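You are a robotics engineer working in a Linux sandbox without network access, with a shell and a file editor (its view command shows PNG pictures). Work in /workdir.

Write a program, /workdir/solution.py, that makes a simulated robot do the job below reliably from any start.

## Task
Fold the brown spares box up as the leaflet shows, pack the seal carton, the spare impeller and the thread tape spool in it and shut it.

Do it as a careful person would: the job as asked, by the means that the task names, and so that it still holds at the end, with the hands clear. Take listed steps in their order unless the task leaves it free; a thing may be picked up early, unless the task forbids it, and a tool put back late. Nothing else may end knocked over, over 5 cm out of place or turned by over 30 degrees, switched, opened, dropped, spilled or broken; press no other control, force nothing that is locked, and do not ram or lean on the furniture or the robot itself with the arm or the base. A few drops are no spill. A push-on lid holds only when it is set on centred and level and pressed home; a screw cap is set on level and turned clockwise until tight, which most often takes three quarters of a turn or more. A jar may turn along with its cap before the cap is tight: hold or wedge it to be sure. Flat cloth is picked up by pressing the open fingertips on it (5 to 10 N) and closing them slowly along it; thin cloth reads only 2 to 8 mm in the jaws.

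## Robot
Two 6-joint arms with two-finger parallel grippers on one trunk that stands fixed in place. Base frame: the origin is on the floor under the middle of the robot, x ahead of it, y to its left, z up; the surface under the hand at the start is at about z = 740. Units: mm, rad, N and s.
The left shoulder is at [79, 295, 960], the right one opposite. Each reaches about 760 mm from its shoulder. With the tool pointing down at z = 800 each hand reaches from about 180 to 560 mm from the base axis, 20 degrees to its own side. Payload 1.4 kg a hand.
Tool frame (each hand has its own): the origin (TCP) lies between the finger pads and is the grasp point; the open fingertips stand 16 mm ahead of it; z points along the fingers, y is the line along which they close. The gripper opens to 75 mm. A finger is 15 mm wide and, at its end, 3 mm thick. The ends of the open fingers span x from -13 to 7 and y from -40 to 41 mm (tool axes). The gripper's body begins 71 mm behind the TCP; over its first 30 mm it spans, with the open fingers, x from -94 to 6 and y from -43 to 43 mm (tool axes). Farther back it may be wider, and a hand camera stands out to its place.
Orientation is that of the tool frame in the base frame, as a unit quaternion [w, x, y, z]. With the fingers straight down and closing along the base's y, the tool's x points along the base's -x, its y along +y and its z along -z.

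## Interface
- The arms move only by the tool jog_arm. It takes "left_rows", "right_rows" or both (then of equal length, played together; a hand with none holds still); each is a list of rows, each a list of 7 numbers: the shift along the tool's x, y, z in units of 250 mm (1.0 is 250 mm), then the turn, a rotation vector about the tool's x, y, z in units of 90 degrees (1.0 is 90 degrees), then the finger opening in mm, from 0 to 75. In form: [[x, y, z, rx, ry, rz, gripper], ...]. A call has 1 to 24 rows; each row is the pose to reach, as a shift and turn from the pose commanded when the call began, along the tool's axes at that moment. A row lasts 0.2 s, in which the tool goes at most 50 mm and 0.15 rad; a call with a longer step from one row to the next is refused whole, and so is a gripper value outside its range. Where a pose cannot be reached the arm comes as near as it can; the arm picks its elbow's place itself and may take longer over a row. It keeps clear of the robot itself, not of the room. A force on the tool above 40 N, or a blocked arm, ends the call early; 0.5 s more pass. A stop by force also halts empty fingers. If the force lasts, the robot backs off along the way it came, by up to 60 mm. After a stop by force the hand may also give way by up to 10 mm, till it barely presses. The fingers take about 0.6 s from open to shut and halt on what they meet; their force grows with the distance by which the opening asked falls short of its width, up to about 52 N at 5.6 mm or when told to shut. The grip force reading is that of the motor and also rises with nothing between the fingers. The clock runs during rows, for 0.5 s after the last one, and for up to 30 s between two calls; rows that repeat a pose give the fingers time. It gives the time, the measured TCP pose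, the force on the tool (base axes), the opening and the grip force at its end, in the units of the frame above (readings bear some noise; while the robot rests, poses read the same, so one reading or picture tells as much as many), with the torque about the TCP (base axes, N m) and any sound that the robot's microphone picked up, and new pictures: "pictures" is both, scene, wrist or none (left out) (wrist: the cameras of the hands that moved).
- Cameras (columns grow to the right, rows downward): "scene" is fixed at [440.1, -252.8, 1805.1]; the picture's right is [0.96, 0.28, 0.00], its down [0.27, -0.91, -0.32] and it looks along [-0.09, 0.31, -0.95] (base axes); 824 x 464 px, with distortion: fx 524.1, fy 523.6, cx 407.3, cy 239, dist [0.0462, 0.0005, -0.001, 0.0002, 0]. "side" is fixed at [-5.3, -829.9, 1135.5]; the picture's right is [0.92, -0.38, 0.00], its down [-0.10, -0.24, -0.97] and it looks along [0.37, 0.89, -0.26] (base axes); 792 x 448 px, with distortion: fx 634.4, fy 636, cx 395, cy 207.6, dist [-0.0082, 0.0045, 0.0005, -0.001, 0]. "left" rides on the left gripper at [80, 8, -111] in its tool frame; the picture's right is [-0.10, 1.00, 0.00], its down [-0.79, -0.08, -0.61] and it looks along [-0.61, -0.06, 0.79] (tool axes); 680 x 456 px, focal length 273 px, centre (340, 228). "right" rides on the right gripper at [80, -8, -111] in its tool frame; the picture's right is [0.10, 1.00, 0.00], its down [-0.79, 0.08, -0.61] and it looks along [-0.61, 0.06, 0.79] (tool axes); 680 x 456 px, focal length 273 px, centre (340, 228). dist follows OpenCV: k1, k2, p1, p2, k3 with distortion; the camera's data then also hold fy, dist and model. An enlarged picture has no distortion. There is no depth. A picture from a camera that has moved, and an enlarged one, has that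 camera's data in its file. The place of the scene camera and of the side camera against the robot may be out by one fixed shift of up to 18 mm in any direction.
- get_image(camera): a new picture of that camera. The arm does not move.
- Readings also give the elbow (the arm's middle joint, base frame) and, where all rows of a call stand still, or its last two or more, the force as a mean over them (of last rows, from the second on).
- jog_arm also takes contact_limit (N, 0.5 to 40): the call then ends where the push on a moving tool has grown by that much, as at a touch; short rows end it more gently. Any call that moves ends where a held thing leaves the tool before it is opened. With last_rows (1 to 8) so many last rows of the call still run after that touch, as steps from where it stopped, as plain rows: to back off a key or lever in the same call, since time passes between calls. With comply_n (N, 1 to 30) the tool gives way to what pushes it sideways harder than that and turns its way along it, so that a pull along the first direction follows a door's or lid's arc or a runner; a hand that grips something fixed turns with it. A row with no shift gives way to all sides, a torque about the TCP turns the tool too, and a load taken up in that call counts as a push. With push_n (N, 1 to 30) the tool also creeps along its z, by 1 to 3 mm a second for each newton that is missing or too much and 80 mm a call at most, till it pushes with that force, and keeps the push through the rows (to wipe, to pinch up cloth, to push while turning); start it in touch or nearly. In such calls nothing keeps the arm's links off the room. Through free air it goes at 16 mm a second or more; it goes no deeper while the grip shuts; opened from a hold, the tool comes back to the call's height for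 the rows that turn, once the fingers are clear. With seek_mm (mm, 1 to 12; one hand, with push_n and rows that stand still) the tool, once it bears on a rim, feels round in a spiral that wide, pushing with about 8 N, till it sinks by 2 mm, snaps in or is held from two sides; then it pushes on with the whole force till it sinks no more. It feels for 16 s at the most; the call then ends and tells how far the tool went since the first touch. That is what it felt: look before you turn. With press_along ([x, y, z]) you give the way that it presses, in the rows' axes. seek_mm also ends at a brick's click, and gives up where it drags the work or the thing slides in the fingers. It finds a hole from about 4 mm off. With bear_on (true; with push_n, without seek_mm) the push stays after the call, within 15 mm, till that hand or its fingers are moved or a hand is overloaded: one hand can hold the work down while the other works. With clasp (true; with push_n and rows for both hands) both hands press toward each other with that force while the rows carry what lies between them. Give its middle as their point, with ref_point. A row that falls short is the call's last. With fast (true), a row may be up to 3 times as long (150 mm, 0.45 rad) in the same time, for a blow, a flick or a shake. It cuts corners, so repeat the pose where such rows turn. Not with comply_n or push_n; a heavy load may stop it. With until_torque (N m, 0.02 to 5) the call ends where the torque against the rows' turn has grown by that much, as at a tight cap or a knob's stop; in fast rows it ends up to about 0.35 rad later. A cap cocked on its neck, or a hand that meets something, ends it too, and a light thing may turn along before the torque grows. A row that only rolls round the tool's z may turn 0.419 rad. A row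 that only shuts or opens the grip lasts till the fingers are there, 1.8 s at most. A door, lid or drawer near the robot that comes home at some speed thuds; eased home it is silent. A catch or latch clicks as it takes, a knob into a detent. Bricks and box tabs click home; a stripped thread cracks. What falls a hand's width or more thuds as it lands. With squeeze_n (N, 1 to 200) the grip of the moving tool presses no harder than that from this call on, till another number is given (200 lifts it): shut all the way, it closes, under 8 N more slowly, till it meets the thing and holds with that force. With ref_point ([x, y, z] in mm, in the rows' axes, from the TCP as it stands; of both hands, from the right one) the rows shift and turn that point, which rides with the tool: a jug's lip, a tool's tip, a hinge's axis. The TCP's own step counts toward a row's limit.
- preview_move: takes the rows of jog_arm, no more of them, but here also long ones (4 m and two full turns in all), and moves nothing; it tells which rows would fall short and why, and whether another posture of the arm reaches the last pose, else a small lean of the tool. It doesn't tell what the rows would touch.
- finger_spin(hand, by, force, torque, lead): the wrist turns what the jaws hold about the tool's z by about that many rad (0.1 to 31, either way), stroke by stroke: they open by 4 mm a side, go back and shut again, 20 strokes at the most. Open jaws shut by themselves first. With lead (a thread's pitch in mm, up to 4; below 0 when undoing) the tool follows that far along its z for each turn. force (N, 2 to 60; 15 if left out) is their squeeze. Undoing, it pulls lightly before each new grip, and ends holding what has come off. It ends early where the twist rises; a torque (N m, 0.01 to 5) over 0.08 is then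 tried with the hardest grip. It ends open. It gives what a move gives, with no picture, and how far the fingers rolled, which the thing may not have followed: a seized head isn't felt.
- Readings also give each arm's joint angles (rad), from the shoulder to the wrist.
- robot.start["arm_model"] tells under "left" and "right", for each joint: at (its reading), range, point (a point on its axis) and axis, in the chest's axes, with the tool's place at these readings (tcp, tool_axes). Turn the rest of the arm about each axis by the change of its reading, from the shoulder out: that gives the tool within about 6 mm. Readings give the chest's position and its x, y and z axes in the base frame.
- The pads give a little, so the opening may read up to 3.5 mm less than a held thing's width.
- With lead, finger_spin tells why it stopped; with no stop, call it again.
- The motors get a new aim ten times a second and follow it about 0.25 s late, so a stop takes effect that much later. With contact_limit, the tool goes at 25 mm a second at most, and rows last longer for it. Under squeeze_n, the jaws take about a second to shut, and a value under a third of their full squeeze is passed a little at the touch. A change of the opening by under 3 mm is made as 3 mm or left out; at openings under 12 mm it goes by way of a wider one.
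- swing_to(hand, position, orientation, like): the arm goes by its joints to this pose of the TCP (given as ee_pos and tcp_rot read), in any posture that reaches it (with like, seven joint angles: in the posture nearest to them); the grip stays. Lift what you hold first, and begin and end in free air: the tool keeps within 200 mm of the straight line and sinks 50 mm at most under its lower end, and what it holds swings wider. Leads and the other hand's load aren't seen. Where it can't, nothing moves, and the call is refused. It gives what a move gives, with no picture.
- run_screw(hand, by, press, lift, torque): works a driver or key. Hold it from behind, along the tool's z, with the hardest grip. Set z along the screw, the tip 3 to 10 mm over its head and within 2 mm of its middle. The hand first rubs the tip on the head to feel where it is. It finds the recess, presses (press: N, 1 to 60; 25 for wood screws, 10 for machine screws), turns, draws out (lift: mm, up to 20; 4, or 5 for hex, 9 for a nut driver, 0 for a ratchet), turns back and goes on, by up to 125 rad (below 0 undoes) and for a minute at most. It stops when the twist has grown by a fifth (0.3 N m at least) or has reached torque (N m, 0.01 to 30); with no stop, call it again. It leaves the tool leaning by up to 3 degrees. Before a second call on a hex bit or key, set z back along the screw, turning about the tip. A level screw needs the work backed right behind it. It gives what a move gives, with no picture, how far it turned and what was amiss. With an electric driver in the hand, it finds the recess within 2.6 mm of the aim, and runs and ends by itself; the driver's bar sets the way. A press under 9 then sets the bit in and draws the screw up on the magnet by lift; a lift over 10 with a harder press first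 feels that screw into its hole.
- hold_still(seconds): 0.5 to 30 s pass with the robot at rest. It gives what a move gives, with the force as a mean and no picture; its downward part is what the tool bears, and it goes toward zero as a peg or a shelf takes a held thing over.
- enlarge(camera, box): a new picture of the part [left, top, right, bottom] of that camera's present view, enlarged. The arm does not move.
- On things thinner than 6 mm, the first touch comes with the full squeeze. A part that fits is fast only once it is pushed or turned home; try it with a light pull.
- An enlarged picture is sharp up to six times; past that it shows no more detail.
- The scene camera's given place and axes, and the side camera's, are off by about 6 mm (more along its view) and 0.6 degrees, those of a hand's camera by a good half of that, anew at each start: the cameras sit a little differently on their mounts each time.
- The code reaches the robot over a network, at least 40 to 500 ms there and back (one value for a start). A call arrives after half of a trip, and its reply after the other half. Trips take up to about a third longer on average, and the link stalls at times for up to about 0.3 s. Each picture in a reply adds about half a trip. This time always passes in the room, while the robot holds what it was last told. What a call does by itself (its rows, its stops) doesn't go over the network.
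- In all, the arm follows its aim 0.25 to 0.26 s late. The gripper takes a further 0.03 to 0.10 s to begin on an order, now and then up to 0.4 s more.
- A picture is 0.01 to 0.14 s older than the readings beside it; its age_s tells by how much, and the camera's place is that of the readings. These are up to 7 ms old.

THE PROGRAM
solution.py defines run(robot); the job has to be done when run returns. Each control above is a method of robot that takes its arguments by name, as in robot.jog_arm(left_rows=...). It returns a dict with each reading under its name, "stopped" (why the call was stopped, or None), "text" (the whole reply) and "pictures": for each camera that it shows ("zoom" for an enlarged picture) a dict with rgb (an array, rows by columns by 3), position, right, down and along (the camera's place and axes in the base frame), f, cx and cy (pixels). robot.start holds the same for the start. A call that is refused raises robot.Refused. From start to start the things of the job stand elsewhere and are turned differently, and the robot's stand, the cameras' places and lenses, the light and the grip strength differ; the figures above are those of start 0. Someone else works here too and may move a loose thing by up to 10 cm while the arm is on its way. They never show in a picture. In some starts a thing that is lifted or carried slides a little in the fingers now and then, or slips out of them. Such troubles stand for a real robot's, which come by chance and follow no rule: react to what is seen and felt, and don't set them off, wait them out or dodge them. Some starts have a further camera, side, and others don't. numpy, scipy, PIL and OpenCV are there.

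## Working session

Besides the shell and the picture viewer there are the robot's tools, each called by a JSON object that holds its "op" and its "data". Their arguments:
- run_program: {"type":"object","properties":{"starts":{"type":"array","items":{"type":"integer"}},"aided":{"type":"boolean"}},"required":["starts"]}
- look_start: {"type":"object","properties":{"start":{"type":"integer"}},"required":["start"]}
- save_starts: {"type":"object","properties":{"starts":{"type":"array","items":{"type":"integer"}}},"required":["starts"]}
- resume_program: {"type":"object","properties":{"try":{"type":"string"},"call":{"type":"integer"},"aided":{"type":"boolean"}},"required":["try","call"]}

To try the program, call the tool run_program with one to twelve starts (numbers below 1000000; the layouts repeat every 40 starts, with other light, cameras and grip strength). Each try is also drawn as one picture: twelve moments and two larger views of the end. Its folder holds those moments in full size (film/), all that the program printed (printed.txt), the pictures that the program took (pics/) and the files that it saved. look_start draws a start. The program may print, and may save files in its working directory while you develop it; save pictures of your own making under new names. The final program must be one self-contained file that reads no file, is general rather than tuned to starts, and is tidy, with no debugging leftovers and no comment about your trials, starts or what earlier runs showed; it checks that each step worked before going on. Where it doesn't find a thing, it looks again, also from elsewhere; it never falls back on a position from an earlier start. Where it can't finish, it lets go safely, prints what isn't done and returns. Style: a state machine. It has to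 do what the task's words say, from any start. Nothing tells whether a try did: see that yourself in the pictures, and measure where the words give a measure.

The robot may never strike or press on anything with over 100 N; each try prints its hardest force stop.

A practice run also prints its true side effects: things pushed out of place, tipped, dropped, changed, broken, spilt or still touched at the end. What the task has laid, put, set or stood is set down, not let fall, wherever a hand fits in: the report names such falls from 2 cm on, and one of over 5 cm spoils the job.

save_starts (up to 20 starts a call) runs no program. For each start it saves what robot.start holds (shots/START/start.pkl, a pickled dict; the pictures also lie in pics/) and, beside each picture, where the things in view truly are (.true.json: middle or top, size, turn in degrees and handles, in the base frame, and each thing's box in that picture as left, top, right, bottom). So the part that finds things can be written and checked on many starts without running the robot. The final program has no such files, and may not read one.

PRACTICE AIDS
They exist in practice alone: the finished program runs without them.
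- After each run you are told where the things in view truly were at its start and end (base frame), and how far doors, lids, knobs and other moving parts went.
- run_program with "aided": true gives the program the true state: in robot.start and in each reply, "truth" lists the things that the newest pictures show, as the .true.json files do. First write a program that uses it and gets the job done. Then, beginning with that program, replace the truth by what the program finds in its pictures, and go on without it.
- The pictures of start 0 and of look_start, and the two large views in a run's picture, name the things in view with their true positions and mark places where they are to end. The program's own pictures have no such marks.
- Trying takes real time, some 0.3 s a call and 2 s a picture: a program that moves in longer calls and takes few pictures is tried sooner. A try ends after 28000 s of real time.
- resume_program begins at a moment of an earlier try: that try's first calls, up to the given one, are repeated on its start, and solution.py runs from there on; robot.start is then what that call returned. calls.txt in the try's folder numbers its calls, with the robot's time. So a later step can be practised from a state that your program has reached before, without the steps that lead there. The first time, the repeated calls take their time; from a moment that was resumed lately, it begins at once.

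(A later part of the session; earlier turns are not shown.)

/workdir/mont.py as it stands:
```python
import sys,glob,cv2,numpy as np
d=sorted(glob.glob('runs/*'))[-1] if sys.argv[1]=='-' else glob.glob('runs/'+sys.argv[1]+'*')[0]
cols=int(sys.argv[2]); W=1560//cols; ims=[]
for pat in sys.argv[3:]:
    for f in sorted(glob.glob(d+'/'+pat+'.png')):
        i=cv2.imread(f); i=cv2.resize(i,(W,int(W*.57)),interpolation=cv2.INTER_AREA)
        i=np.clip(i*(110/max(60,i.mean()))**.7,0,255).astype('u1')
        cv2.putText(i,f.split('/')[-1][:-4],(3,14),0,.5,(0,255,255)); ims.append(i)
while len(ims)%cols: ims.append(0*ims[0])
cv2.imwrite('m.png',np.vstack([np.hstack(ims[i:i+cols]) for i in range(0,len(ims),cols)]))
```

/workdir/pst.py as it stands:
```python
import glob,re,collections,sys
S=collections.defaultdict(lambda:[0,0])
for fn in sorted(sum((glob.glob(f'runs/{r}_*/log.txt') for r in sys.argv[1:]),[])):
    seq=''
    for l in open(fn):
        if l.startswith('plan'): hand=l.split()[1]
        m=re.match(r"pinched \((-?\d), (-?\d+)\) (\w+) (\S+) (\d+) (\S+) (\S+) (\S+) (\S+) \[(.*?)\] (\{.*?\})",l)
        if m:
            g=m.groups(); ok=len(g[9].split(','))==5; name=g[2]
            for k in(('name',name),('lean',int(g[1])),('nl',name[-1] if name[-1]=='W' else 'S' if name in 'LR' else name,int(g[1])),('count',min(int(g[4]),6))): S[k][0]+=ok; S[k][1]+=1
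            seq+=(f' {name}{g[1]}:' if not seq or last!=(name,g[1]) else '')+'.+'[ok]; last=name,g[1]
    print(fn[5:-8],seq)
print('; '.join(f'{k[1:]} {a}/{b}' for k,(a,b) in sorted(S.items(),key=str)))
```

{"op": "run_program", "data": {"starts": [120,128,135,137,139,143,148,152,155,156], "aided": true}}

```text
start 120: the program ran to its end; ended at 678 s after 338 calls; force stops 0; side effects: none; picture: runs/101_start120/film.png
truly, at the start (base frame, mm): brown spares box middle [345.0, 239.0, 741.0], turned 149.0 degrees; seal carton middle [472.0, -227.0, 752.0], turned -85.0 degrees; brown spares box inside top [344.0, 237.0, 743.0], turned 149.0 degrees; spare impeller middle [375.0, -80.0, 751.0], turned -164.0 degrees; thread tape spool middle [511.0, -104.0, 749.0], turned 95.0 degrees; brown spares box back wall middle [297.0, 157.0, 741.0], turned to -0.0 degrees (shut 90.0, open 0.0); brown spares box right side middle [247.0, 297.0, 741.0], turned to -0.0 degrees (shut 90.0, open 0.0); brown spares box front wall middle [393.0, 320.0, 741.0], turned to -0.0 degrees (shut 90.0, open 0.0); brown spares box left side middle [443.0, 180.0, 741.0], turned to -0.0 degrees (shut 90.0, open 0.0); brown spares box right back ear middle [200.0, 217.0, 741.0], turned to 0.0 degrees (shut 90.0, open 0.0); brown spares box wall top middle [409.0, 346.0, 741.0], turned to -0.0 degrees (shut 90.0, open 0.0); brown spares box left back ear middle [396.0, 101.0, 741.0], turned to 0.0 degrees (shut 90.0, open 0.0); brown spares box right front ear middle [294.0, 376.0, 741.0], turned to -0.0 degrees (shut 90.0, open 0.0); brown spares box lid middle [252.0, 81.0, 741.0], turned to -0.0 degrees (shut 90.0, open 0.0); brown spares box left front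 ear middle [490.0, 260.0, 741.0], turned to -0.0 degrees (shut 90.0, open 0.0); brown spares box inner wall middle [424.0, 372.0, 741.0], turned to -0.0 degrees (shut 90.0, open 0.0)
truly, at the end (base frame, mm): brown spares box middle [254.0, 291.0, 741.0], turned 159.0 degrees; seal carton middle [503.0, -330.0, 752.0], turned -1.0 degrees; brown spares box inside top [253.0, 290.0, 743.0], turned 159.0 degrees; spare impeller middle [277.0, -324.0, 751.0], turned -121.0 degrees; thread tape spool middle [384.0, -324.0, 749.0], turned -177.0 degrees; brown spares box inner wall middle [311.0, 436.0, 741.0], turned to 0.0 degrees (shut 90.0, open 0.0); brown spares box wall top middle [300.0, 408.0, 741.0], turned to 0.0 degrees (shut 90.0, open 0.0); brown spares box front wall middle [288.0, 379.0, 742.0], turned to -0.0 degrees (shut 90.0, open 0.0); brown spares box right front ear middle [182.0, 419.0, 742.0], turned to 0.0 degrees (shut 90.0, open 0.0); brown spares box right side middle [148.0, 333.0, 742.0], turned to 0.1 degrees (shut 90.0, open 0.0); brown spares box left front ear middle [394.0, 336.0, 746.0], turned to 0.0 degrees (shut 90.0, open 0.0); brown spares box left side middle [360.0, 250.0, 746.0], turned to 8.6 degrees (shut 90.0, open 0.0); brown spares box back wall middle [220.0, 203.0, 741.0], turned to 0.0 degrees (shut 90.0, open 0.0); brown spares box left back ear middle [326.0, 163.0, 746.0], turned to 0.2 degrees (shut 90.0, open 0.0); brown spares box lid middle [187.0, 121.0, 742.0], turned to 0.0 degrees (shut 90.0, open 0.0); leaflet middle [644.0, 335.0, 873.0], turned -79.0 degrees
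truly, parts that move: brown spares box back wall turns from 90 (shut) to 0 (open) degrees: -0 at the start, -0 to 0.1 on the way, 0 at the end; brown spares box right side turns from 90 (shut) to 0 (open) degrees: -0 at the start, -0 to 0.1 on the way, 0.1 at the end; brown spares box front wall turns from 90 (shut) to 0 (open) degrees: -0 at the start, -0 to 0.1 on the way, -0 at the end; brown spares box left side turns from 90 (shut) to 0 (open) degrees: -0 at the start, -0 to 27.9 on the way, 8.6 at the end; brown spares box right back ear turns from 90 (shut) to 0 (open) degrees: 0 at the start, 0 to 0.1 on the way, 0.1 at the end; brown spares box wall top turns from 90 (shut) to 0 (open) degrees: -0 at the start, -0 to -0 on the way, 0 at the end; brown spares box left back ear turns from 90 (shut) to 0 (open) degrees: 0 at the start, 0 to 0.2 on the way, 0.2 at the end; brown spares box right front ear turns from 90 (shut) to 0 (open) degrees: -0 at the start, -0 to -0 on the way, 0 at the end
e hands reach the box.
While standing the sides up: there is no place at which the hands reach the box.
While standing the sides up: there is no place at which the hands reach the box.
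While standing the sides up: there is no place at which the hands reach the box.
While standing the sides up: there is no place at which the hands reach the box.
While standing the sides up: there is no place at which the hands reach the box.
While standing the sides up: there is no place at which the hands reach the box.
While standing the sides up: there is no place at which the hands reach the box.
Not done: standing the sides up; turning the back ears in; turning the front ears in; rolling the front wall o

start 128: the program ran to its end; ended at 1921 s after 970 calls; force stops 0; side effects: none; picture: runs/101_start128/film.png
truly, at the start (base frame, mm): brown spares box middle [289.0, 144.0, 741.0], turned -2.0 degrees; seal carton middle [404.0, -82.0, 752.0], turned -87.0 degrees; brown spares box inside top [289.0, 146.0, 743.0], turned -2.0 degrees; spare impeller middle [283.0, -108.0, 751.0], turned 29.0 degrees; thread tape spool middle [533.0, -61.0, 749.0], turned 134.0 degrees; brown spares box inner wall middle [283.0, -12.0, 741.0], turned to -0.0 degrees (shut 90.0, open 0.0); brown spares box wall top middle [284.0, 19.0, 741.0], turned to -0.0 degrees (shut 90.0, open 0.0); brown spares box back wall middle [293.0, 238.0, 741.0], turned to -0.0 degrees (shut 90.0, open 0.0); brown spares box right back ear middle [407.0, 231.0, 741.0], turned to 0.0 degrees (shut 90.0, open 0.0); brown spares box front wall middle [285.0, 50.0, 741.0], turned to -0.0 degrees (shut 90.0, open 0.0); brown spares box right side middle [403.0, 139.0, 741.0], turned to -0.0 degrees (shut 90.0, open 0.0); brown spares box lid middle [297.0, 327.0, 741.0], turned to -0.0 degrees (shut 90.0, open 0.0); brown spares box right front ear middle [399.0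, 46.0, 741.0], turned to -0.0 degrees (shut 90.0, open 0.0); brown spares box right lid wing middle [400.0, 326.0, 741.0], turned to 0.0 degrees (shut 90.0, open 0.0); brown spares box left back ear middle [179.0, 241.0, 741.0], turned to 0.0 degrees (shut 90.0, open 0.0); brown spares box left side middle [175.0, 149.0, 741.0], turned to -0.0 degrees (shut 90.0, open 0.0)
truly, at the end (base frame, mm): brown spares box inside top [394.0, 197.0, 743.0], turned 18.0 degrees; brown spares box back wall middle [373.0, 259.0, 769.0], turned to 87.8 degrees (shut 90.0, open 0.0); brown spares box lid middle [392.0, 202.0, 794.0], turned to 94.7 degrees (shut 90.0, open 0.0); brown spares box left lid wing middle [314.0, 174.0, 773.0], turned to 88.6 degrees (shut 90.0, open 0.0); brown spares box left side middle [312.0, 168.0, 769.0], turned to 89.7 degrees (shut 90.0, open 0.0); brown spares box right side middle [476.0, 222.0, 769.0], turned to 89.7 degrees (shut 90.0, open 0.0); brown spares box wall top middle [414.0, 135.0, 797.0], turned to 80.4 degrees (shut 90.0, open 0.0); brown spares box lid flap middle [411.0, 143.0, 768.0], turned to 85.1 degrees (shut 90.0, open 0.0); brown spares box inner wall middle [413.0, 138.0, 770.0], turned to 98.7 degrees (shut 90.0, open 0.0); brown spares box front wall middle [415.0, 132.0, 769.0], turned to 89.6 degrees (shut 90.0, open 0.0); leaflet middle [608.0, 263.0, 873.0], turned -83.0 degrees
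truly, parts that move: brown spares box inner wall turns from 90 (shut) to 0 (open) degrees: -0 at the start, -0.1 to 101.3 on the way, 98.7 at the end; brown spares box wall top turns from 90 (shut) to 0 (open) degrees: -0 at the start, -1.5 to 97.3 on the way, 80.4 at the end; brown spares box back wall turns from 90 (shut) to 0 (open) degrees: -0 at the start, -2 to 90.4 on the way, 87.8 at the end; brown spares box right back ear turns from 90 (shut) to 0 (open) degrees: 0 at the start, -27.8 to 147.9 on the way, 89.5 at the end; brown spares box front wall turns from 90 (shut) to 0 (open) degrees: -0 at the start, -1.3 to 90.5 on the way, 89.6 at the end; brown spares box right side turns from 90 (shut) to 0 (open) degrees: -0 at the start, -0 to 148.1 on the way, 89.7 at the end; brown spares box lid turns from 90 (shut) to 0 (open) degrees: -0 at the start, -0.7 to 94.7 on the way, 94.7 at the end; brown spares box right front ear turns from 90 (shut) to 0 (open) degrees: -0 at the start, -27.8 to 147.5 on the way, 89.6 at the end
The box is folded, packed and shut.

start 135: the program ran to its end; ended at 1662 s after 864 calls; force stops 0; side effects: none; picture: runs/101_start135/film.png
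truly, at the start (base frame, mm): brown spares box middle [422.0, 42.0, 741.0], turned 34.0 degrees; seal carton middle [326.0, -178.0, 752.0], turned -99.0 degrees; brown spares box inside top [421.0, 43.0, 743.0], turned 34.0 degrees; spare impeller middle [545.0, -195.0, 751.0], turned -108.0 degrees; thread tape spool middle [392.0, -341.0, 749.0], turned 55.0 degrees; brown spares box left back ear middle [276.0, 56.0, 741.0], turned to 0.0 degrees (shut 90.0, open 0.0); brown spares box left lid wing middle [234.0, 140.0, 741.0], turned to 0.0 degrees (shut 90.0, open 0.0); brown spares box left side middle [327.0, -21.0, 741.0], turned to -0.0 degrees (shut 90.0, open 0.0); brown spares box back wall middle [370.0, 120.0, 741.0], turned to -0.0 degrees (shut 90.0, open 0.0); brown spares box lid middle [321.0, 194.0, 741.0], turned to -0.0 degrees (shut 90.0, open 0.0); brown spares box left front ear middle [378.0, -99.0, 741.0], turned to -0.0 degrees (shut 90.0, open 0.0); brown spares box lid flap middle [275.0, 265.0, 741.0], turned to -0.0 degrees (shut 90.0, open 0.0); brown spares box front wall middle [474.0, -37.0, 741.0], turned to -0.0 degrees (shut 90.0, open 0.0); brown spares box right back ear middle [466.0, 182.0, 741.0], turned to 0.0 degrees (shut 90.0, open 0.0); brown spares box right lid wing middle [405.0, 253.0, 741.0], turned to 0.0 degrees (shut 90.0, open 0.0); brown spares box wall top middle [491.0, -63.0, 741.0], turned to -0.0 degrees (shut 90.0, open 0.0)
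truly, at the end (base frame, mm): brown spares box back wall middle [416.0, 88.0, 769.0], turned to 89.1 degrees (shut 90.0, open 0.0)
truly, parts that move: brown spares box left back ear turns from 90 (shut) to 0 (open) degrees: 0 at the start, -22.5 to 147.5 on the way, 89.6 at the end; brown spares box left lid wing turns from 90 (shut) to 0 (open) degrees: 0 at the start, 0 to 147.9 on the way, 88.1 at the end; brown spares box left side turns from 90 (shut) to 0 (open) degrees: -0 at the start, -0 to 146 on the way, 89.7 at the end; brown spares box back wall turns from 90 (shut) to 0 (open) degrees: -0 at the start, -1.9 to 90.4 on the way, 89.1 at the end; brown spares box lid turns from 90 (shut) to 0 (open) degrees: -0 at the start, -1.4 to 94 on the way, 94 at the end; brown spares box left front ear turns from 90 (shut) to 0 (open) degrees: -0 at the start, -22.3 to 147.8 on the way, 89.6 at the end; brown spares box lid flap turns from 90 (shut) to 0 (open) degrees: -0 at the start, -0 to 119.9 on the way, 86 at the end; brown spares box front wall turns from 90 (shut) to 0 (open) degrees: -0 at the start, -2 to 90.4 on the way, 89.6 at the end
The box is folded, packed and shut.

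start 137: the program ran to its end; ended at 2267 s after 978 calls; force stops 0; side effects: none; picture: runs/101_start137/film.png
truly, at the start (base frame, mm): brown spares box middle [501.0, 168.0, 741.0], turned 6.0 degrees; seal carton middle [492.0, -160.0, 752.0], turned -97.0 degrees; brown spares box inside top [501.0, 170.0, 743.0], turned 6.0 degrees; spare impeller middle [474.0, -79.0, 751.0], turned -96.0 degrees; thread tape spool middle [711.0, -24.0, 749.0], turned -173.0 degrees; brown spares box left side middle [388.0, 157.0, 741.0], turned to -0.0 degrees (shut 90.0, open 0.0); brown spares box left back ear middle [379.0, 249.0, 741.0], turned to 0.0 degrees (shut 90.0, open 0.0); brown spares box left front ear middle [397.0, 65.0, 741.0], turned to -0.0 degrees (shut 90.0, open 0.0); brown spares box left lid wing middle [381.0, 344.0, 741.0], turned to 0.0 degrees (shut 90.0, open 0.0); brown spares box back wall middle [492.0, 262.0, 741.0], turned to -0.0 degrees (shut 90.0, open 0.0); brown spares box front wall middle [511.0, 75.0, 741.0], turned to -0.0 degrees (shut 90.0, open 0.0); brown spares box lid middle [484.0, 351.0, 741.0], turned to -0.0 degrees (shut 90.0, open 0.0); brown spares box wall top middle [514.0, 44.0, 741.0], turned to -0.0 degrees (shut 90.0, open 0.0); brown spares box inner wall middle [517.0, 14.0, 741.0], turned to -0.0 degrees (shut 90.0, open 0.0); brown spares box lid flap middle [475.0, 435.0, 741.0], turned to -0.0 degrees (shut 90.0, open 0.0); brown spares box right side middle [615.0, 180.0, 741.0], turned to -0.0 degrees (shut 90.0, open 0.0)
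truly, at the end (base frame, mm): brown spares box middle [397.0, 46.0, 741.0], turned -19.0 degrees; brown spares box left back ear middle [364.0, 125.0, 769.0], turned to 89.5 degrees (shut 90.0, open 0.0); brown spares box left lid wing middle [321.0, 78.0, 773.0], turned to 88.7 degrees (shut 90.0, open 0.0); brown spares box back wall middle [419.0, 110.0, 769.0], turned to 87.8 degrees (shut 90.0, open 0.0); brown spares box left side middle [315.0, 75.0, 769.0], turned to 89.7 degrees (shut 90.0, open 0.0)
truly, parts that move: brown spares box left side turns from 90 (shut) to 0 (open) degrees: -0 at the start, -0 to 146.6 on the way, 89.7 at the end; brown spares box left back ear turns from 90 (shut) to 0 (open) degrees: 0 at the start, -24.4 to 147.9 on the way, 89.5 at the end; brown spares box left front ear turns from 90 (shut) to 0 (open) degrees: -0 at the start, -24.1 to 148 on the way, 89.6 at the end; brown spares box left lid wing turns from 90 (shut) to 0 (open) degrees: 0 at the start, 0 to 149.2 on the way, 88.7 at the end; brown spares box back wall turns from 90 (shut) to 0 (open) degrees: -0 at the start, -1.1 to 90.4 on the way, 87.8 at the end; brown spares box front wall turns from 90 (shut) to 0 (open) degrees: -0 at the start, -1.2 to 90.5 on the way, 89.6 at the end; brown spares box lid turns from 90 (shut) to 0 (open) degrees: -0 at the start, -0.7 to 94.6 on the way, 94.6 at the end; brown spares box wall top turns from 90 (shut) to 0 (open) degrees: -0 at the start, -1.3 to 97.8 on the way, 80 at the end
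While folding the wings and the flap: the right hand cannot reach [354.  60. 758.].
The box is folded, packed and shut.

start 139: the program ran to its end; ended at 2062 s after 960 calls; force stops 0; side effects: none; picture: runs/101_start139/film.png
truly, at the start (base frame, mm): brown spares box middle [459.0, 92.0, 741.0], turned 2.0 degrees; seal carton middle [427.0, -164.0, 752.0], turned -15.0 degrees; brown spares box inside top [459.0, 94.0, 743.0], turned 2.0 degrees; spare impeller middle [626.0, -105.0, 751.0], turned -11.0 degrees; thread tape spool middle [395.0, -289.0, 749.0], turned 159.0 degrees; brown spares box left side middle [345.0, 89.0, 741.0], turned to -0.0 degrees (shut 90.0, open 0.0); brown spares box left front ear middle [348.0, -4.0, 741.0], turned to -0.0 degrees (shut 90.0, open 0.0); brown spares box left back ear middle [343.0, 182.0, 741.0], turned to 0.0 degrees (shut 90.0, open 0.0); brown spares box inner wall middle [463.0, -64.0, 741.0], turned to -0.0 degrees (shut 90.0, open 0.0); brown spares box wall top middle [462.0, -33.0, 741.0], turned to -0.0 degrees (shut 90.0, open 0.0); brown spares box front wall middle [462.0, -2.0, 741.0], turned to -0.0 degrees (shut 90.0, open 0.0); brown spares box back wall middle [457.0, 186.0, 741.0], turned to -0.0 degrees (shut 90.0, open 0.0); brown spares box left lid wing middle [352.0, 275.0, 741.0], turned to 0.0 degrees (shut 90.0, open 0.0); brown spares box lid middle [454.0, 275.0, 741.0], turned to -0.0 degrees (shut 90.0, open 0.0); brown spares box right front ear middle [576.0, 2.0, 741.0], turned to -0.0 degrees (shut 90.0, open 0.0); brown spares box right side middle [573.0, 95.0, 741.0], turned to -0.0 degrees (shut 90.0, open 0.0)
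truly, at the end (base frame, mm): brown spares box back wall middle [350.0, 186.0, 769.0], turned to 88.3 degrees (shut 90.0, open 0.0); brown spares box lid middle [361.0, 126.0, 793.0], turned to 94.7 degrees (shut 90.0, open 0.0); brown spares box left lid wing middle [281.0, 109.0, 773.0], turned to 88.1 degrees (shut 90.0, open 0.0); brown spares box left side middle [278.0, 103.0, 769.0], turned to 89.7 degrees (shut 90.0, open 0.0); brown spares box right lid wing middle [442.0, 140.0, 773.0], turned to 89.4 degrees (shut 90.0, open 0.0); brown spares box right side middle [448.0, 136.0, 769.0], turned to 89.7 degrees (shut 90.0, open 0.0)
truly, parts that move: brown spares box left side turns from 90 (shut) to 0 (open) degrees: -0 at the start, -0 to 146.4 on the way, 89.7 at the end; brown spares box left front ear turns from 90 (shut) to 0 (open) degrees: -0 at the start, -23.4 to 148 on the way, 89.6 at the end; brown spares box left back ear turns from 90 (shut) to 0 (open) degrees: 0 at the start, -23.7 to 147.9 on the way, 89.5 at the end; brown spares box inner wall turns from 90 (shut) to 0 (open) degrees: -0 at the start, -0 to 107.8 on the way, 98.5 at the end; brown spares box wall top turns from 90 (shut) to 0 (open) degrees: -0 at the start, -1.3 to 97.9 on the way, 80.6 at the end; brown spares box front wall turns from 90 (shut) to 0 (open) degrees: -0 at the start, -0.8 to 90.5 on the way, 89.6 at the end; brown spares box back wall turns from 90 (shut) to 0 (open) degrees: -0 at the start, -0.8 to 90.5 on the way, 88.3 at the end; brown spares box left lid wing turns from 90 (shut) to 0 (open) degrees: 0 at the start, 0 to 148.6 on the way, 88.1 at the end
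The box is folded, packed and shut.

start 143: the program ran to its end; ended at 2066 s after 999 calls; force stops 0; side effects: none; picture: runs/101_start143/film.png
truly, at the start (base frame, mm): brown spares box middle [446.0, 151.0, 741.0], turned -26.0 degrees; seal carton middle [529.0, -99.0, 752.0], turned -119.0 degrees; brown spares box inside top [447.0, 153.0, 743.0], turned -26.0 degrees; spare impeller middle [600.0, 1.0, 751.0], turned -1.0 degrees; thread tape spool middle [344.0, -114.0, 749.0], turned 172.0 degrees; brown spares box inner wall middle [378.0, 11.0, 741.0], turned to -0.0 degrees (shut 90.0, open 0.0); brown spares box left side middle [343.0, 201.0, 741.0], turned to -0.0 degrees (shut 90.0, open 0.0); brown spares box left back ear middle [384.0, 284.0, 741.0], turned to 0.0 degrees (shut 90.0, open 0.0); brown spares box wall top middle [392.0, 39.0, 741.0], turned to -0.0 degrees (shut 90.0, open 0.0); brown spares box left front ear middle [303.0, 118.0, 741.0], turned to -0.0 degrees (shut 90.0, open 0.0); brown spares box back wall middle [487.0, 236.0, 741.0], turned to -0.0 degrees (shut 90.0, open 0.0); brown spares box front wall middle [405.0, 67.0, 741.0], turned to -0.0 degrees (shut 90.0, open 0.0); brown spares box left lid wing middle [435.0, 364.0, 741.0], turned to 0.0 degrees (shut 90.0, open 0.0); brown spares box right front ear middle [508.0, 19.0, 741.0], turned to -0.0 degrees (shut 90.0, open 0.0); brown spares box lid middle [526.0, 317.0, 741.0], turned to -0.0 degrees (shut 90.0, open 0.0); brown spares box right side middle [549.0, 102.0, 741.0], turned to -0.0 degrees (shut 90.0, open 0.0)
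truly, at the end (base frame, mm): brown spares box inside top [463.0, 218.0, 743.0], turned 11.0 degrees; brown spares box back wall middle [450.0, 282.0, 769.0], turned to 87.8 degrees (shut 90.0, open 0.0); brown spares box left lid wing middle [382.0, 205.0, 774.0], turned to 89.3 degrees (shut 90.0, open 0.0); brown spares box left side middle [378.0, 199.0, 769.0], turned to 89.7 degrees (shut 90.0, open 0.0); brown spares box lid middle [462.0, 223.0, 794.0], turned to 94.2 degrees (shut 90.0, open 0.0); brown spares box wall top middle [476.0, 154.0, 797.0], turned to 79.8 degrees (shut 90.0, open 0.0); brown spares box lid flap middle [474.0, 162.0, 769.0], turned to 85.7 degrees (shut 90.0, open 0.0); brown spares box right side middle [548.0, 233.0, 769.0], turned to 89.7 degrees (shut 90.0, open 0.0); brown spares box inner wall middle [475.0, 157.0, 771.0], turned to 99.3 degrees (shut 90.0, open 0.0); brown spares box front wall middle [476.0, 151.0, 769.0], turned to 89.6 degrees (shut 90.0, open 0.0)
truly, parts that move: brown spares box inner wall turns from 90 (shut) to 0 (open) degrees: -0 at the start, -0 to 109.4 on the way, 99.3 at the end; brown spares box left side turns from 90 (shut) to 0 (open) degrees: -0 at the start, -0 to 146.4 on the way, 89.7 at the end; brown spares box left back ear turns from 90 (shut) to 0 (open) degrees: 0 at the start, -23.6 to 147.9 on the way, 89.5 at the end; brown spares box wall top turns from 90 (shut) to 0 (open) degrees: -0 at the start, -1.4 to 97.4 on the way, 79.8 at the end; brown spares box left front ear turns from 90 (shut) to 0 (open) degrees: -0 at the start, -23.4 to 148.3 on the way, 89.6 at the end; brown spares box back wall turns from 90 (shut) to 0 (open) degrees: -0 at the start, -1 to 90.4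 on the way, 87.8 at the end; brown spares box front wall turns from 90 (shut) to 0 (open) degrees: -0 at the start, -1.3 to 90.4 on the way, 89.6 at the end; brown spares box left lid wing turns from 90 (shut) to 0 (open) degrees: 0 at the start, 0 to 150.5 on the way, 89.3 at the end
While standing the sides up: the box does not look as expected.
While packing the parts: the spare impeller is not between the fingers.
The box is folded, packed and shut.

start 148: the program ran to its end; ended at 1963 s after 1014 calls; force stops 0; side effects: none; picture: runs/101_start148/film.png
truly, at the start (base frame, mm): brown spares box middle [459.0, 97.0, 741.0], turned -169.0 degrees; seal carton middle [373.0, -238.0, 752.0], turned -49.0 degrees; brown spares box inside top [460.0, 96.0, 743.0], turned -169.0 degrees; spare impeller middle [699.0, -93.0, 751.0], turned 86.0 degrees; thread tape spool middle [667.0, -221.0, 749.0], turned -90.0 degrees; brown spares box right side middle [347.0, 76.0, 741.0], turned to -0.0 degrees (shut 90.0, open 0.0); brown spares box right front ear middle [330.0, 167.0, 741.0], turned to -0.0 degrees (shut 90.0, open 0.0); brown spares box right back ear middle [365.0, -15.0, 741.0], turned to 0.0 degrees (shut 90.0, open 0.0); brown spares box front wall middle [442.0, 190.0, 741.0], turned to -0.0 degrees (shut 90.0, open 0.0); brown spares box wall top middle [436.0, 220.0, 741.0], turned to -0.0 degrees (shut 90.0, open 0.0); brown spares box right lid wing middle [393.0, -104.0, 741.0], turned to 0.0 degrees (shut 90.0, open 0.0); brown spares box inner wall middle [431.0, 250.0, 741.0], turned to -0.0 degrees (shut 90.0, open 0.0); brown spares box back wall middle [477.0, 5.0, 741.0], turned to -0.0 degrees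 (shut 90.0, open 0.0); brown spares box lid flap middle [509.0, -166.0, 741.0], turned to -0.0 degrees (shut 90.0, open 0.0); brown spares box lid middle [493.0, -83.0, 741.0], turned to -0.0 degrees (shut 90.0, open 0.0); brown spares box left side middle [572.0, 119.0, 741.0], turned to -0.0 degrees (shut 90.0, open 0.0)
truly, at the end (base frame, mm): brown spares box left lid wing middle [324.0, 74.0, 774.0], turned to 88.2 degrees (shut 90.0, open 0.0); brown spares box back wall middle [422.0, 108.0, 769.0], turned to 87.8 degrees (shut 90.0, open 0.0); brown spares box left side middle [318.0, 71.0, 769.0], turned to 89.6 degrees (shut 90.0, open 0.0)
truly, parts that move: brown spares box right side turns from 90 (shut) to 0 (open) degrees: -0 at the start, -0 to 146.3 on the way, 89.6 at the end; brown spares box right front ear turns from 90 (shut) to 0 (open) degrees: -0 at the start, -23 to 147.4 on the way, 89.6 at the end; brown spares box right back ear turns from 90 (shut) to 0 (open) degrees: 0 at the start, -23.3 to 147.6 on the way, 89.6 at the end; brown spares box front wall turns from 90 (shut) to 0 (open) degrees: -0 at the start, -1 to 90.5 on the way, 89.6 at the end; brown spares box wall top turns from 90 (shut) to 0 (open) degrees: -0 at the start, -1.5 to 98.1 on the way, 79.9 at the end; brown spares box right lid wing turns from 90 (shut) to 0 (open) degrees: 0 at the start, 0 to 149.9 on the way, 89.2 at the end; brown spares box inner wall turns from 90 (shut) to 0 (open) degrees: -0 at the start, -0.1 to 110.1 on the way, 99.2 at the end; brown spares box back wall turns from 90 (shut) to 0 (open) degrees: -0 at the start, -1.6 to 90.5 on the way, 87.8 at the end
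While packing the parts: something keeps the hand from coming down into the box.
The box is folded, packed and shut.

start 152: the program ran to its end; ended at 1932 s after 918 calls; force stops 1, the hardest at 40 N; side effects: none; picture: runs/101_start152/film.png
truly, at the start (base frame, mm): brown spares box middle [368.0, 140.0, 741.0], turned -153.0 degrees; seal carton middle [254.0, -113.0, 752.0], turned 16.0 degrees; brown spares box inside top [369.0, 138.0, 743.0], turned -153.0 degrees; spare impeller middle [467.0, -233.0, 751.0], turned -27.0 degrees; thread tape spool middle [358.0, -181.0, 749.0], turned 152.0 degrees; brown spares box right side middle [267.0, 88.0, 741.0], turned to -0.0 degrees (shut 90.0, open 0.0); brown spares box right back ear middle [309.0, 5.0, 741.0], turned to 0.0 degrees (shut 90.0, open 0.0); brown spares box back wall middle [411.0, 56.0, 741.0], turned to -0.0 degrees (shut 90.0, open 0.0); brown spares box right lid wing middle [361.0, -73.0, 741.0], turned to 0.0 degrees (shut 90.0, open 0.0); brown spares box right front ear middle [225.0, 171.0, 741.0], turned to -0.0 degrees (shut 90.0, open 0.0); brown spares box front wall middle [326.0, 224.0, 741.0], turned to -0.0 degrees (shut 90.0, open 0.0); brown spares box wall top middle [312.0, 251.0, 741.0], turned to -0.0 degrees (shut 90.0, open 0.0); brown spares box lid flap middle [490.0, -99.0, 741.0], turned to -0.0 degrees (shut 90.0, open 0.0); brown spares box lid middle [451.0, -24.0, 741.0], turned to -0.0 degrees (shut 90.0, open 0.0); brown spares box left side middle [470.0, 191.0, 741.0], turned to -0.0 degrees (shut 90.0, open 0.0); brown spares box inner wall middle [298.0, 278.0, 741.0], turned to -0.0 degrees (shut 90.0, open 0.0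)
truly, at the end (base frame, mm): brown spares box middle [430.0, 228.0, 741.0], turned 14.0 degrees; brown spares box inside top [430.0, 230.0, 743.0], turned 14.0 degrees; brown spares box left back ear middle [359.0, 275.0, 769.0], turned to 89.5 degrees (shut 90.0, open 0.0); brown spares box back wall middle [414.0, 294.0, 769.0], turned to 87.8 degrees (shut 90.0, open 0.0); brown spares box left lid wing middle [349.0, 212.0, 773.0], turned to 88.4 degrees (shut 90.0, open 0.0); brown spares box left side middle [347.0, 207.0, 769.0], turned to 89.7 degrees (shut 90.0, open 0.0); brown spares box lid middle [429.0, 235.0, 794.0], turned to 94.6 degrees (shut 90.0, open 0.0); brown spares box wall top middle [446.0, 167.0, 797.0], turned to 80.8 degrees (shut 90.0, open 0.0); brown spares box right side middle [514.0, 250.0, 769.0], turned to 89.7 degrees (shut 90.0, open 0.0); brown spares box lid flap middle [444.0, 175.0, 768.0], turned to 85.2 degrees (shut 90.0, open 0.0); brown spares box inner wall middle [445.0, 171.0, 770.0], turned to 98.4 degrees (shut 90.0, open 0.0); brown spares box front wall middle [447.0, 164.0, 769.0], turned to 89.6 degrees (shut 90.0, open 0.0)
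truly, parts that move: brown spares box right side turns from 90 (shut) to 0 (open) degrees: -0 at the start, -0 to 149.1 on the way, 89.7 at the end; brown spares box right back ear turns from 90 (shut) to 0 (open) degrees: 0 at the start, -31.2 to 147.2 on the way, 89.5 at the end; brown spares box back wall turns from 90 (shut) to 0 (open) degrees: -0 at the start, -2.8 to 90.4 on the way, 87.8 at the end; brown spares box right lid wing turns from 90 (shut) to 0 (open) degrees: 0 at the start, 0 to 151.8 on the way, 90.4 at the end; brown spares box right front ear turns from 90 (shut) to 0 (open) degrees: -0 at the start, -30.8 to 147.4 on the way, 89.6 at the end; brown spares box front wall turns from 90 (shut) to 0 (open) degrees: -0 at the start, -1.5 to 90.5 on the way, 89.6 at the end; brown spares box wall top turns from 90 (shut) to 0 (open) degrees: -0 at the start, -1.7 to 97.8 on the way, 80.8 at the end; brown spares box lid flap turns from 90 (shut) to 0 (open) degrees: -0 at the start, -0 to 122.1 on the way, 85.2 at the end
While folding the wings and the flap: a move was stopped: stopped in row 5 (left hand): the force on the tool 
The box is folded, packed and shut.

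start 155: the program ran to its end; ended at 1913 s after 951 calls; force stops 0; side effects: none; picture: runs/101_start155/film.png
truly, at the start (base frame, mm): brown spares box middle [484.0, 274.0, 741.0], turned 49.0 degrees; seal carton middle [416.0, -35.0, 752.0], turned -28.0 degrees; brown spares box inside top [483.0, 275.0, 743.0], turned 49.0 degrees; spare impeller middle [607.0, -60.0, 751.0], turned -7.0 degrees; thread tape spool middle [617.0, 40.0, 749.0], turned 120.0 degrees; brown spares box left back ear middle [339.0, 250.0, 741.0], turned to 0.0 degrees (shut 90.0, open 0.0); brown spares box left lid wing middle [277.0, 320.0, 741.0], turned to 0.0 degrees (shut 90.0, open 0.0); brown spares box left side middle [409.0, 188.0, 741.0], turned to -0.0 degrees (shut 90.0, open 0.0); brown spares box back wall middle [413.0, 336.0, 741.0], turned to -0.0 degrees (shut 90.0, open 0.0); brown spares box lid middle [346.0, 395.0, 741.0], turned to -0.0 degrees (shut 90.0, open 0.0); brown spares box lid flap middle [283.0, 451.0, 741.0], turned to -0.0 degrees (shut 90.0, open 0.0); brown spares box left front ear middle [478.0, 127.0, 741.0], turned to -0.0 degrees (shut 90.0, open 0.0); brown spares box right lid wing middle [412.0, 474.0, 741.0], turned to 0.0 degrees (shut 90.0, open 0.0); brown spares box right back ear middle [490.0, 421.0, 741.0], turned to 0.0 degrees (shut 90.0, open 0.0); brown spares box front wall middle [555.0, 212.0, 741.0], turned to -0.0 degrees (shut 90.0, open 0.0); brown spares box right side middle [559.0, 360.0, 741.0], turned to -0.0 degrees (shut 90.0, open 0.0)
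truly, at the end (base frame, mm): brown spares box middle [353.0, 88.0, 741.0], turned -11.0 degrees; brown spares box inside top [353.0, 89.0, 743.0], turned -11.0 degrees; brown spares box back wall middle [366.0, 154.0, 769.0], turned to 87.8 degrees (shut 90.0, open 0.0); brown spares box left side middle [268.0, 105.0, 769.0], turned to 89.7 degrees (shut 90.0, open 0.0); brown spares box lid middle [354.0, 95.0, 794.0], turned to 94.4 degrees (shut 90.0, open 0.0)
truly, parts that move: brown spares box left back ear turns from 90 (shut) to 0 (open) degrees: 0 at the start, -22.6 to 147.8 on the way, 89.5 at the end; brown spares box left lid wing turns from 90 (shut) to 0 (open) degrees: 0 at the start, 0 to 148.8 on the way, 88.4 at the end; brown spares box left side turns from 90 (shut) to 0 (open) degrees: -0 at the start, -0 to 146 on the way, 89.7 at the end; brown spares box back wall turns from 90 (shut) to 0 (open) degrees: -0 at the start, -1.4 to 90.4 on the way, 87.8 at the end; brown spares box lid turns from 90 (shut) to 0 (open) degrees: -0 at the start, -0.6 to 94.4 on the way, 94.4 at the end; brown spares box lid flap turns from 90 (shut) to 0 (open) degrees: -0 at the start, -0 to 123.7 on the way, 85.4 at the end; brown spares box left front ear turns from 90 (shut) to 0 (open) degrees: -0 at the start, -22.4 to 148.2 on the way, 89.6 at the end; brown spares box right lid wing turns from 90 (shut) to 0 (open) degrees: 0 at the start, 0 to 149 on the way, 88.7 at the end
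While packing the parts: the thread tape spool has been moved.
The box is folded, packed and shut.

start 156: the program ran to its end; ended at 2216 s after 1094 calls; force stops 0; side effects: none; picture: runs/101_start156/film.png
truly, at the start (base frame, mm): brown spares box middle [487.0, 154.0, 741.0], turned 36.0 degrees; seal carton middle [619.0, -72.0, 752.0], turned 78.0 degrees; brown spares box inside top [486.0, 156.0, 743.0], turned 36.0 degrees; spare impeller middle [430.0, -107.0, 751.0], turned -66.0 degrees; thread tape spool middle [615.0, -207.0, 749.0], turned 60.0 degrees; brown spares box left back ear middle [340.0, 161.0, 741.0], turned to 0.0 degrees (shut 90.0, open 0.0); brown spares box left lid wing middle [294.0, 244.0, 741.0], turned to 0.0 degrees (shut 90.0, open 0.0); brown spares box back wall middle [431.0, 230.0, 741.0], turned to -0.0 degrees (shut 90.0, open 0.0); brown spares box left side middle [395.0, 87.0, 741.0], turned to 0.0 degrees (shut 90.0, open 0.0); brown spares box lid middle [379.0, 302.0, 741.0], turned to -0.0 degrees (shut 90.0, open 0.0); brown spares box left front ear middle [450.0, 12.0, 741.0], turned to -0.0 degrees (shut 90.0, open 0.0); brown spares box lid flap middle [329.0, 370.0, 741.0], turned to 0.0 degrees (shut 90.0, open 0.0); brown spares box right back ear middle [524.0, 296.0, 741.0], turned to 0.0 degrees (shut 90.0, open 0.0); brown spares box front wall middle [543.0, 78.0, 741.0], turned to -0.0 degrees (shut 90.0, open 0.0); brown spares box right lid wing middle [459.0, 365.0, 741.0], turned to 0.0 degrees (shut 90.0, open 0.0); brown spares box right side middle [579.0, 222.0, 741.0], turned to -0.0 degrees (shut 90.0, open 0.0)
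truly, at the end (base frame, mm): 
truly, parts that move: brown spares box left back ear turns from 90 (shut) to 0 (open) degrees: 0 at the start, -22.1 to 147.8 on the way, 89.5 at the end; brown spares box left lid wing turns from 90 (shut) to 0 (open) degrees: 0 at the start, -0.3 to 150.1 on the way, 88.2 at the end; brown spares box back wall turns from 90 (shut) to 0 (open) degrees: -0 at the start, -5.5 to 90.5 on the way, 87.8 at the end; brown spares box left side turns from 90 (shut) to 0 (open) degrees: 0 at the start, 0 to 145.8 on the way, 89.7 at the end; brown spares box lid turns from 90 (shut) to 0 (open) degrees: -0 at the start, -1.6 to 94.4 on the way, 94.4 at the end; brown spares box left front ear turns from 90 (shut) to 0 (open) degrees: -0 at the start, -21.8 to 148.5 on the way, 89.6 at the end; brown spares box lid flap turns from 90 (shut) to 0 (open) degrees: 0 at the start, 0 to 123.6 on the way, 85.5 at the end; brown spares box right back ear turns from 90 (shut) to 0 (open) degrees: 0 at the start, -24.9 to 147.5 on the way, 90 at the end
While packing the parts: the left hand cannot reach [428. -99. 798.].
The box is folded, packed and shut.
```

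```bash
cd /workdir; sed -n 1,44p runs/101_start120/log.txt | cut -c1-175; python mont.py 101_start120 4 'film/0[1-9]*' 'film/1*'
```

```text
== SURVEY call 0 t=0 box (0,0,0)
  (look002 right 0.88)
== SIDES call 14 t=35 box (345,244,150)
slide left ('hold', 25, 0, 0) [320. 280.] 149.64
 seen {} fit 1.00 {} [332, 264] 151.0
plan left ('L', -1, -12, 0, 104) None
pinched (-1, -12) L -2.5 3 1.0 0.03 0.21 0.42 [57.3, 57.0, 45.1] {'L': 4.9} [331, 263] 151.0
 seen {'L': '-1+-5.6'} fit 1.00 {} [330, 265] 151.0
pinched (-1, -12) L -2.5 3 0.92 -0.07 -0.22 0.34 [56.6, 56.3, 53.8, 44.2] {'L': 8.6} [332, 264] 151.0
 seen {'L': '17+-5.1'} fit 1.00 {} [331, 265] 151.0
 seen {'L': '13+-3.6'} fit 1.00 {} [319, 270] 152.0
 seen {'L': '15+-3.3'} fit 1.00 {} [310, 273] 153.0
 seen {'L': '16+-3.3'} fit 0.96 {} [293, 279] 155.0
== SIDES call 107 t=207 box (293,284,155)
plan left ('L', -1, 0, 0, 104) None
 seen {'L': '15+-3.4'} fit 1.00 {} [281, 283] 156.0
 seen {'L': '16+-3.1'} fit 0.99 {} [270, 287] 157.0
  (look021 left 0.81)
 seen {'L': '14+-3.2'} fit 0.81 {} [254, 291] 159.0
== SIDES call 143 t=269 box (253,293,159)
aside right spare impeller [ 290. -312.]
  settle [-1.  -1.3  1.1] -> [-1.  -1.3  1.1] 0 calls; trim [0. 0. 0. 0. 0. 0.]
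  straddle [-0.2 -0.7 -1.4] True [-0.6 -0.9  0. ]
 picked spare impeller [377.  -68.1] 225 0 true [371.0, -77.0, 751.0] yaw -164.0 tilt 0 inbox [-241.8  303.3   11. ] {} [254, 291] 159.0 [-242.1  291.    -3. ] F[1.4 0.6 5.1] 
aside right thread tape spool [ 390. -312.]
  settle [ 1.4 -0.2  1.8] -> [ 1.5 -0.2  1. ] 5 calls; trim [ 0.  -7.  -0.1  0.5  0.   0. ]
  straddle [ 4.   1.1 -4.6] False [0. 0. 0.]
 picked thread tape spool [516.3 -83.6] 90 0 true [515.0, -104.0, 749.0] yaw 96.0 tilt 0 inbox [-386.   277.2    9. ] {} [254, 291] 159.0 [-384.8  254.8   -4.7] F[0.8 1.3 3.5]
aside right seal carton [ 515. -312.]
  straddle [-0.1 -1.2 -4.6] True [-2.5  2.   0. ]
 picked seal carton [ 478.8 -208.7] 180 0 true [472.0, -226.0, 752.0] yaw -86.0 tilt 0 inbox [-389.3  406.5   12. ] {} [254, 291] 159.0 [-389.8  387.3   -4.7] F[0.6 0.3 3.7] g
While standing the sides up: there is no place at which the hands reach the box.
== RECOVER call 219 t=394 box (253,293,159)
== SIDES call 229 t=420 box (249,295,160)
While standing the sides up: there is no place at which the hands reach the box.
== RECOVER call 230 t=420 box (249,295,160)
  # 236 left hand out of reach, approached as far as the arm can: row 14 (row 14: the arm would meet the robot's body; short by 12.0 mm and 0.017 rad)
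== SIDES call 244 t=455 box (248,296,160)
While standing the sides up: there is no place at which the hands reach the box.
== RECOVER call 245 t=455 box (248,296,160)
  # 251 left hand out of reach, approached as far as the arm can: row 14 (row 14: the arm would meet the robot's body; short by 13.0 mm and 0.017 rad)
== SIDES call 259 t=490 box (248,296,160)
While standing the sides up: there is no place at which the hands reach the box.
== RECOVER call 260 t=490 box (248,296,160)
```

```bash
cd /workdir && grep -B7 -A4 "force on the tool" runs/101_start152/log.txt | cut -c1-190; echo; grep -B9 -A3 "keeps the hand" runs/101_start148/log.txt | cut -c1-200; echo; grep -B4 "cannot reach" runs/101_start137/log.txt runs/101_start156/log.txt -h | cut -c1-170; echo; python pst.py 101 | head -10
```

```text
 drag 12 -22.0 {'T': 81.4, 'I': 99.0} [339, 86] 25.0 [  0.3 -64.   14.3] F[ 0.3  0.4 15.9] g9.5/11.1 hold 9.9
 seen {'F': '88+-0.8', 'T': '81+-1.1', 'I': '98+-1.1'} fit 1.00 {'I': 98.1} [339, 86] 25.0
== FRONT_WALL call 472 t=985 box (342,82,25)
== WINGS call 472 t=985 box (342,82,25)
slide left ('L', 1, 0) [360. 100.] 364.63
 seen {} fit 1.00 {'L': 89.2} [357, 104] 5.0
plan left ('flap', -1, 0, 0, 124) None
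  # 497 stopped in row 5 (left hand): the force on the tool passed its limit at 40 N (the readings are from after the stop); the commanded pose is now the measured one
While folding the wings and the flap: a move was stopped: stopped in row 5 (left hand): the force on the tool passed its limit at 40 N (the readings are from after the stop); the commanded p
== RECOVER call 497 t=1053 box (358,100,5)
== WINGS call 509 t=1081 box (359,99,5)
plan left ('flap', -1, -12, 0, 124) None
pinched (-1, -12) flap -2.0 4 0.98 -0.01 0.01 0.19 [48.6, 45.3, 43.3, 42.9, 42.9] {'flap': 53.7} [357, 104] 5.0

 picked spare impeller [ 683.9 -108.3] 195 44 true [699.0, -91.0, 751.0] yaw 86.0 tilt 0 inbox [ 150.  -359.5   11. ] {'B': 42.7} [446, 207] 20.0 [ 138.3 -369.8   -1.3] F[-3.   1.   0.8] g50.8/16.1
== PACK call 723 t=1480 box (437,197,-340)
slide left ('L', 1, 0) [420. 140.] -340.35
 seen {} fit 0.98 {'B': 41.5, 'RB': 88.0} [428, 150] 21.0
plan right ('spare impeller', 210, 24, array([-5,  7]), array([-5. , 16.8]), np.float64(8.1), np.float64(8.1)) None
  straddle [-1.7 -0.1  0.9] True [ 2.6  0.7 -1.1]
 picked spare impeller [ 366.9 -423.7] 90 24 true [389.0, -414.0, 751.0] yaw 49.0 tilt 0 inbox [-220.7 -509.8   11. ] {} [428, 150] 21.0 [-248.3 -513.1    3.2] F[0.5 0.  6.8] g50.8/16.5
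  settle [-3.4  0.5  1.6] -> [2.7 1.1 5.7] 6 calls; trim [  0.9 -14.9   2.2 -10.4  -0.    0. ]
  lower 45 [2.9 0.1 5.7]
While packing the parts: something keeps the hand from coming down into the box.
== RECOVER call 771 t=1576 box (422,143,-340)
== PACK call 785 t=1612 box (421,143,-340)
plan right ('spare impeller', 225, 24, array([-5,  7]), array([-5. , 17.3]), np.float64(8.9), np.float64(8.9)) None

  settle [ 0.7  0.6 -0.5] -> [ 4.1  2.5 -0.4] 6 calls; trim [  0.2  11.8 -15.3   7.1  -2.9   0. ]
  # 544 stopped in row 5 (right hand): the held thing left the tool; the commanded pose is now the measured one
 seen {'LW': '26+-1.9'} fit 0.99 {'LW': 25.9} [462, 238] 133.0
  # 559 stopped in row 2 (right hand): the held thing left the tool; the commanded pose is now the measured one
While folding the wings and the flap: the right hand cannot reach [354.  60. 758.].
--
 seen {'B': '42+-2.9', 'lid': '4+-4.1'} fit 0.97 {'I': 97.8} [458, 237] 14.0
== BACK_WALL call 837 t=1774 box (448,244,14)
== PACK call 837 t=1774 box (448,244,14)
plan left ('spare impeller', 90, 0, array([-5, 29]), array([-5., 29.]), np.float64(8.0), np.float64(8.0)) None
While packing the parts: the left hand cannot reach [428. -99. 798.].

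101_start120  L-12:..
101_start128  R-12:+ L12:+ I12:+ flap0:+ RW12:+ LW12:+
101_start135  L12:+ R12:+ I12:+ flap0:+ RW12:+ LW0:+
101_start137  L35:.+ R12:.+ I12:+ flap12:+ LW12:+ RW0:+
101_start139  L12:+ R12:+ I12:+ flap12:.+ LW12:.+ RW12:+
101_start143  L-12:+ R12:+ I12:+ LW12:.+ RW0:+ flap25:+
101_start148  R-12:+ L12:.+ I12:+ flap0:+ RW12:+ LW12:+
101_start152  L12:+ R12:+ I12:+ flap-12:+ RW12:+ LW12:+
101_start155  L12:+ R12:+ I12:+ flap0:+ LW12:+ RW0:+
101_start156  L12:+ R12:+ I12:+ flap12:.+ LW12:.+ RW0:+
```

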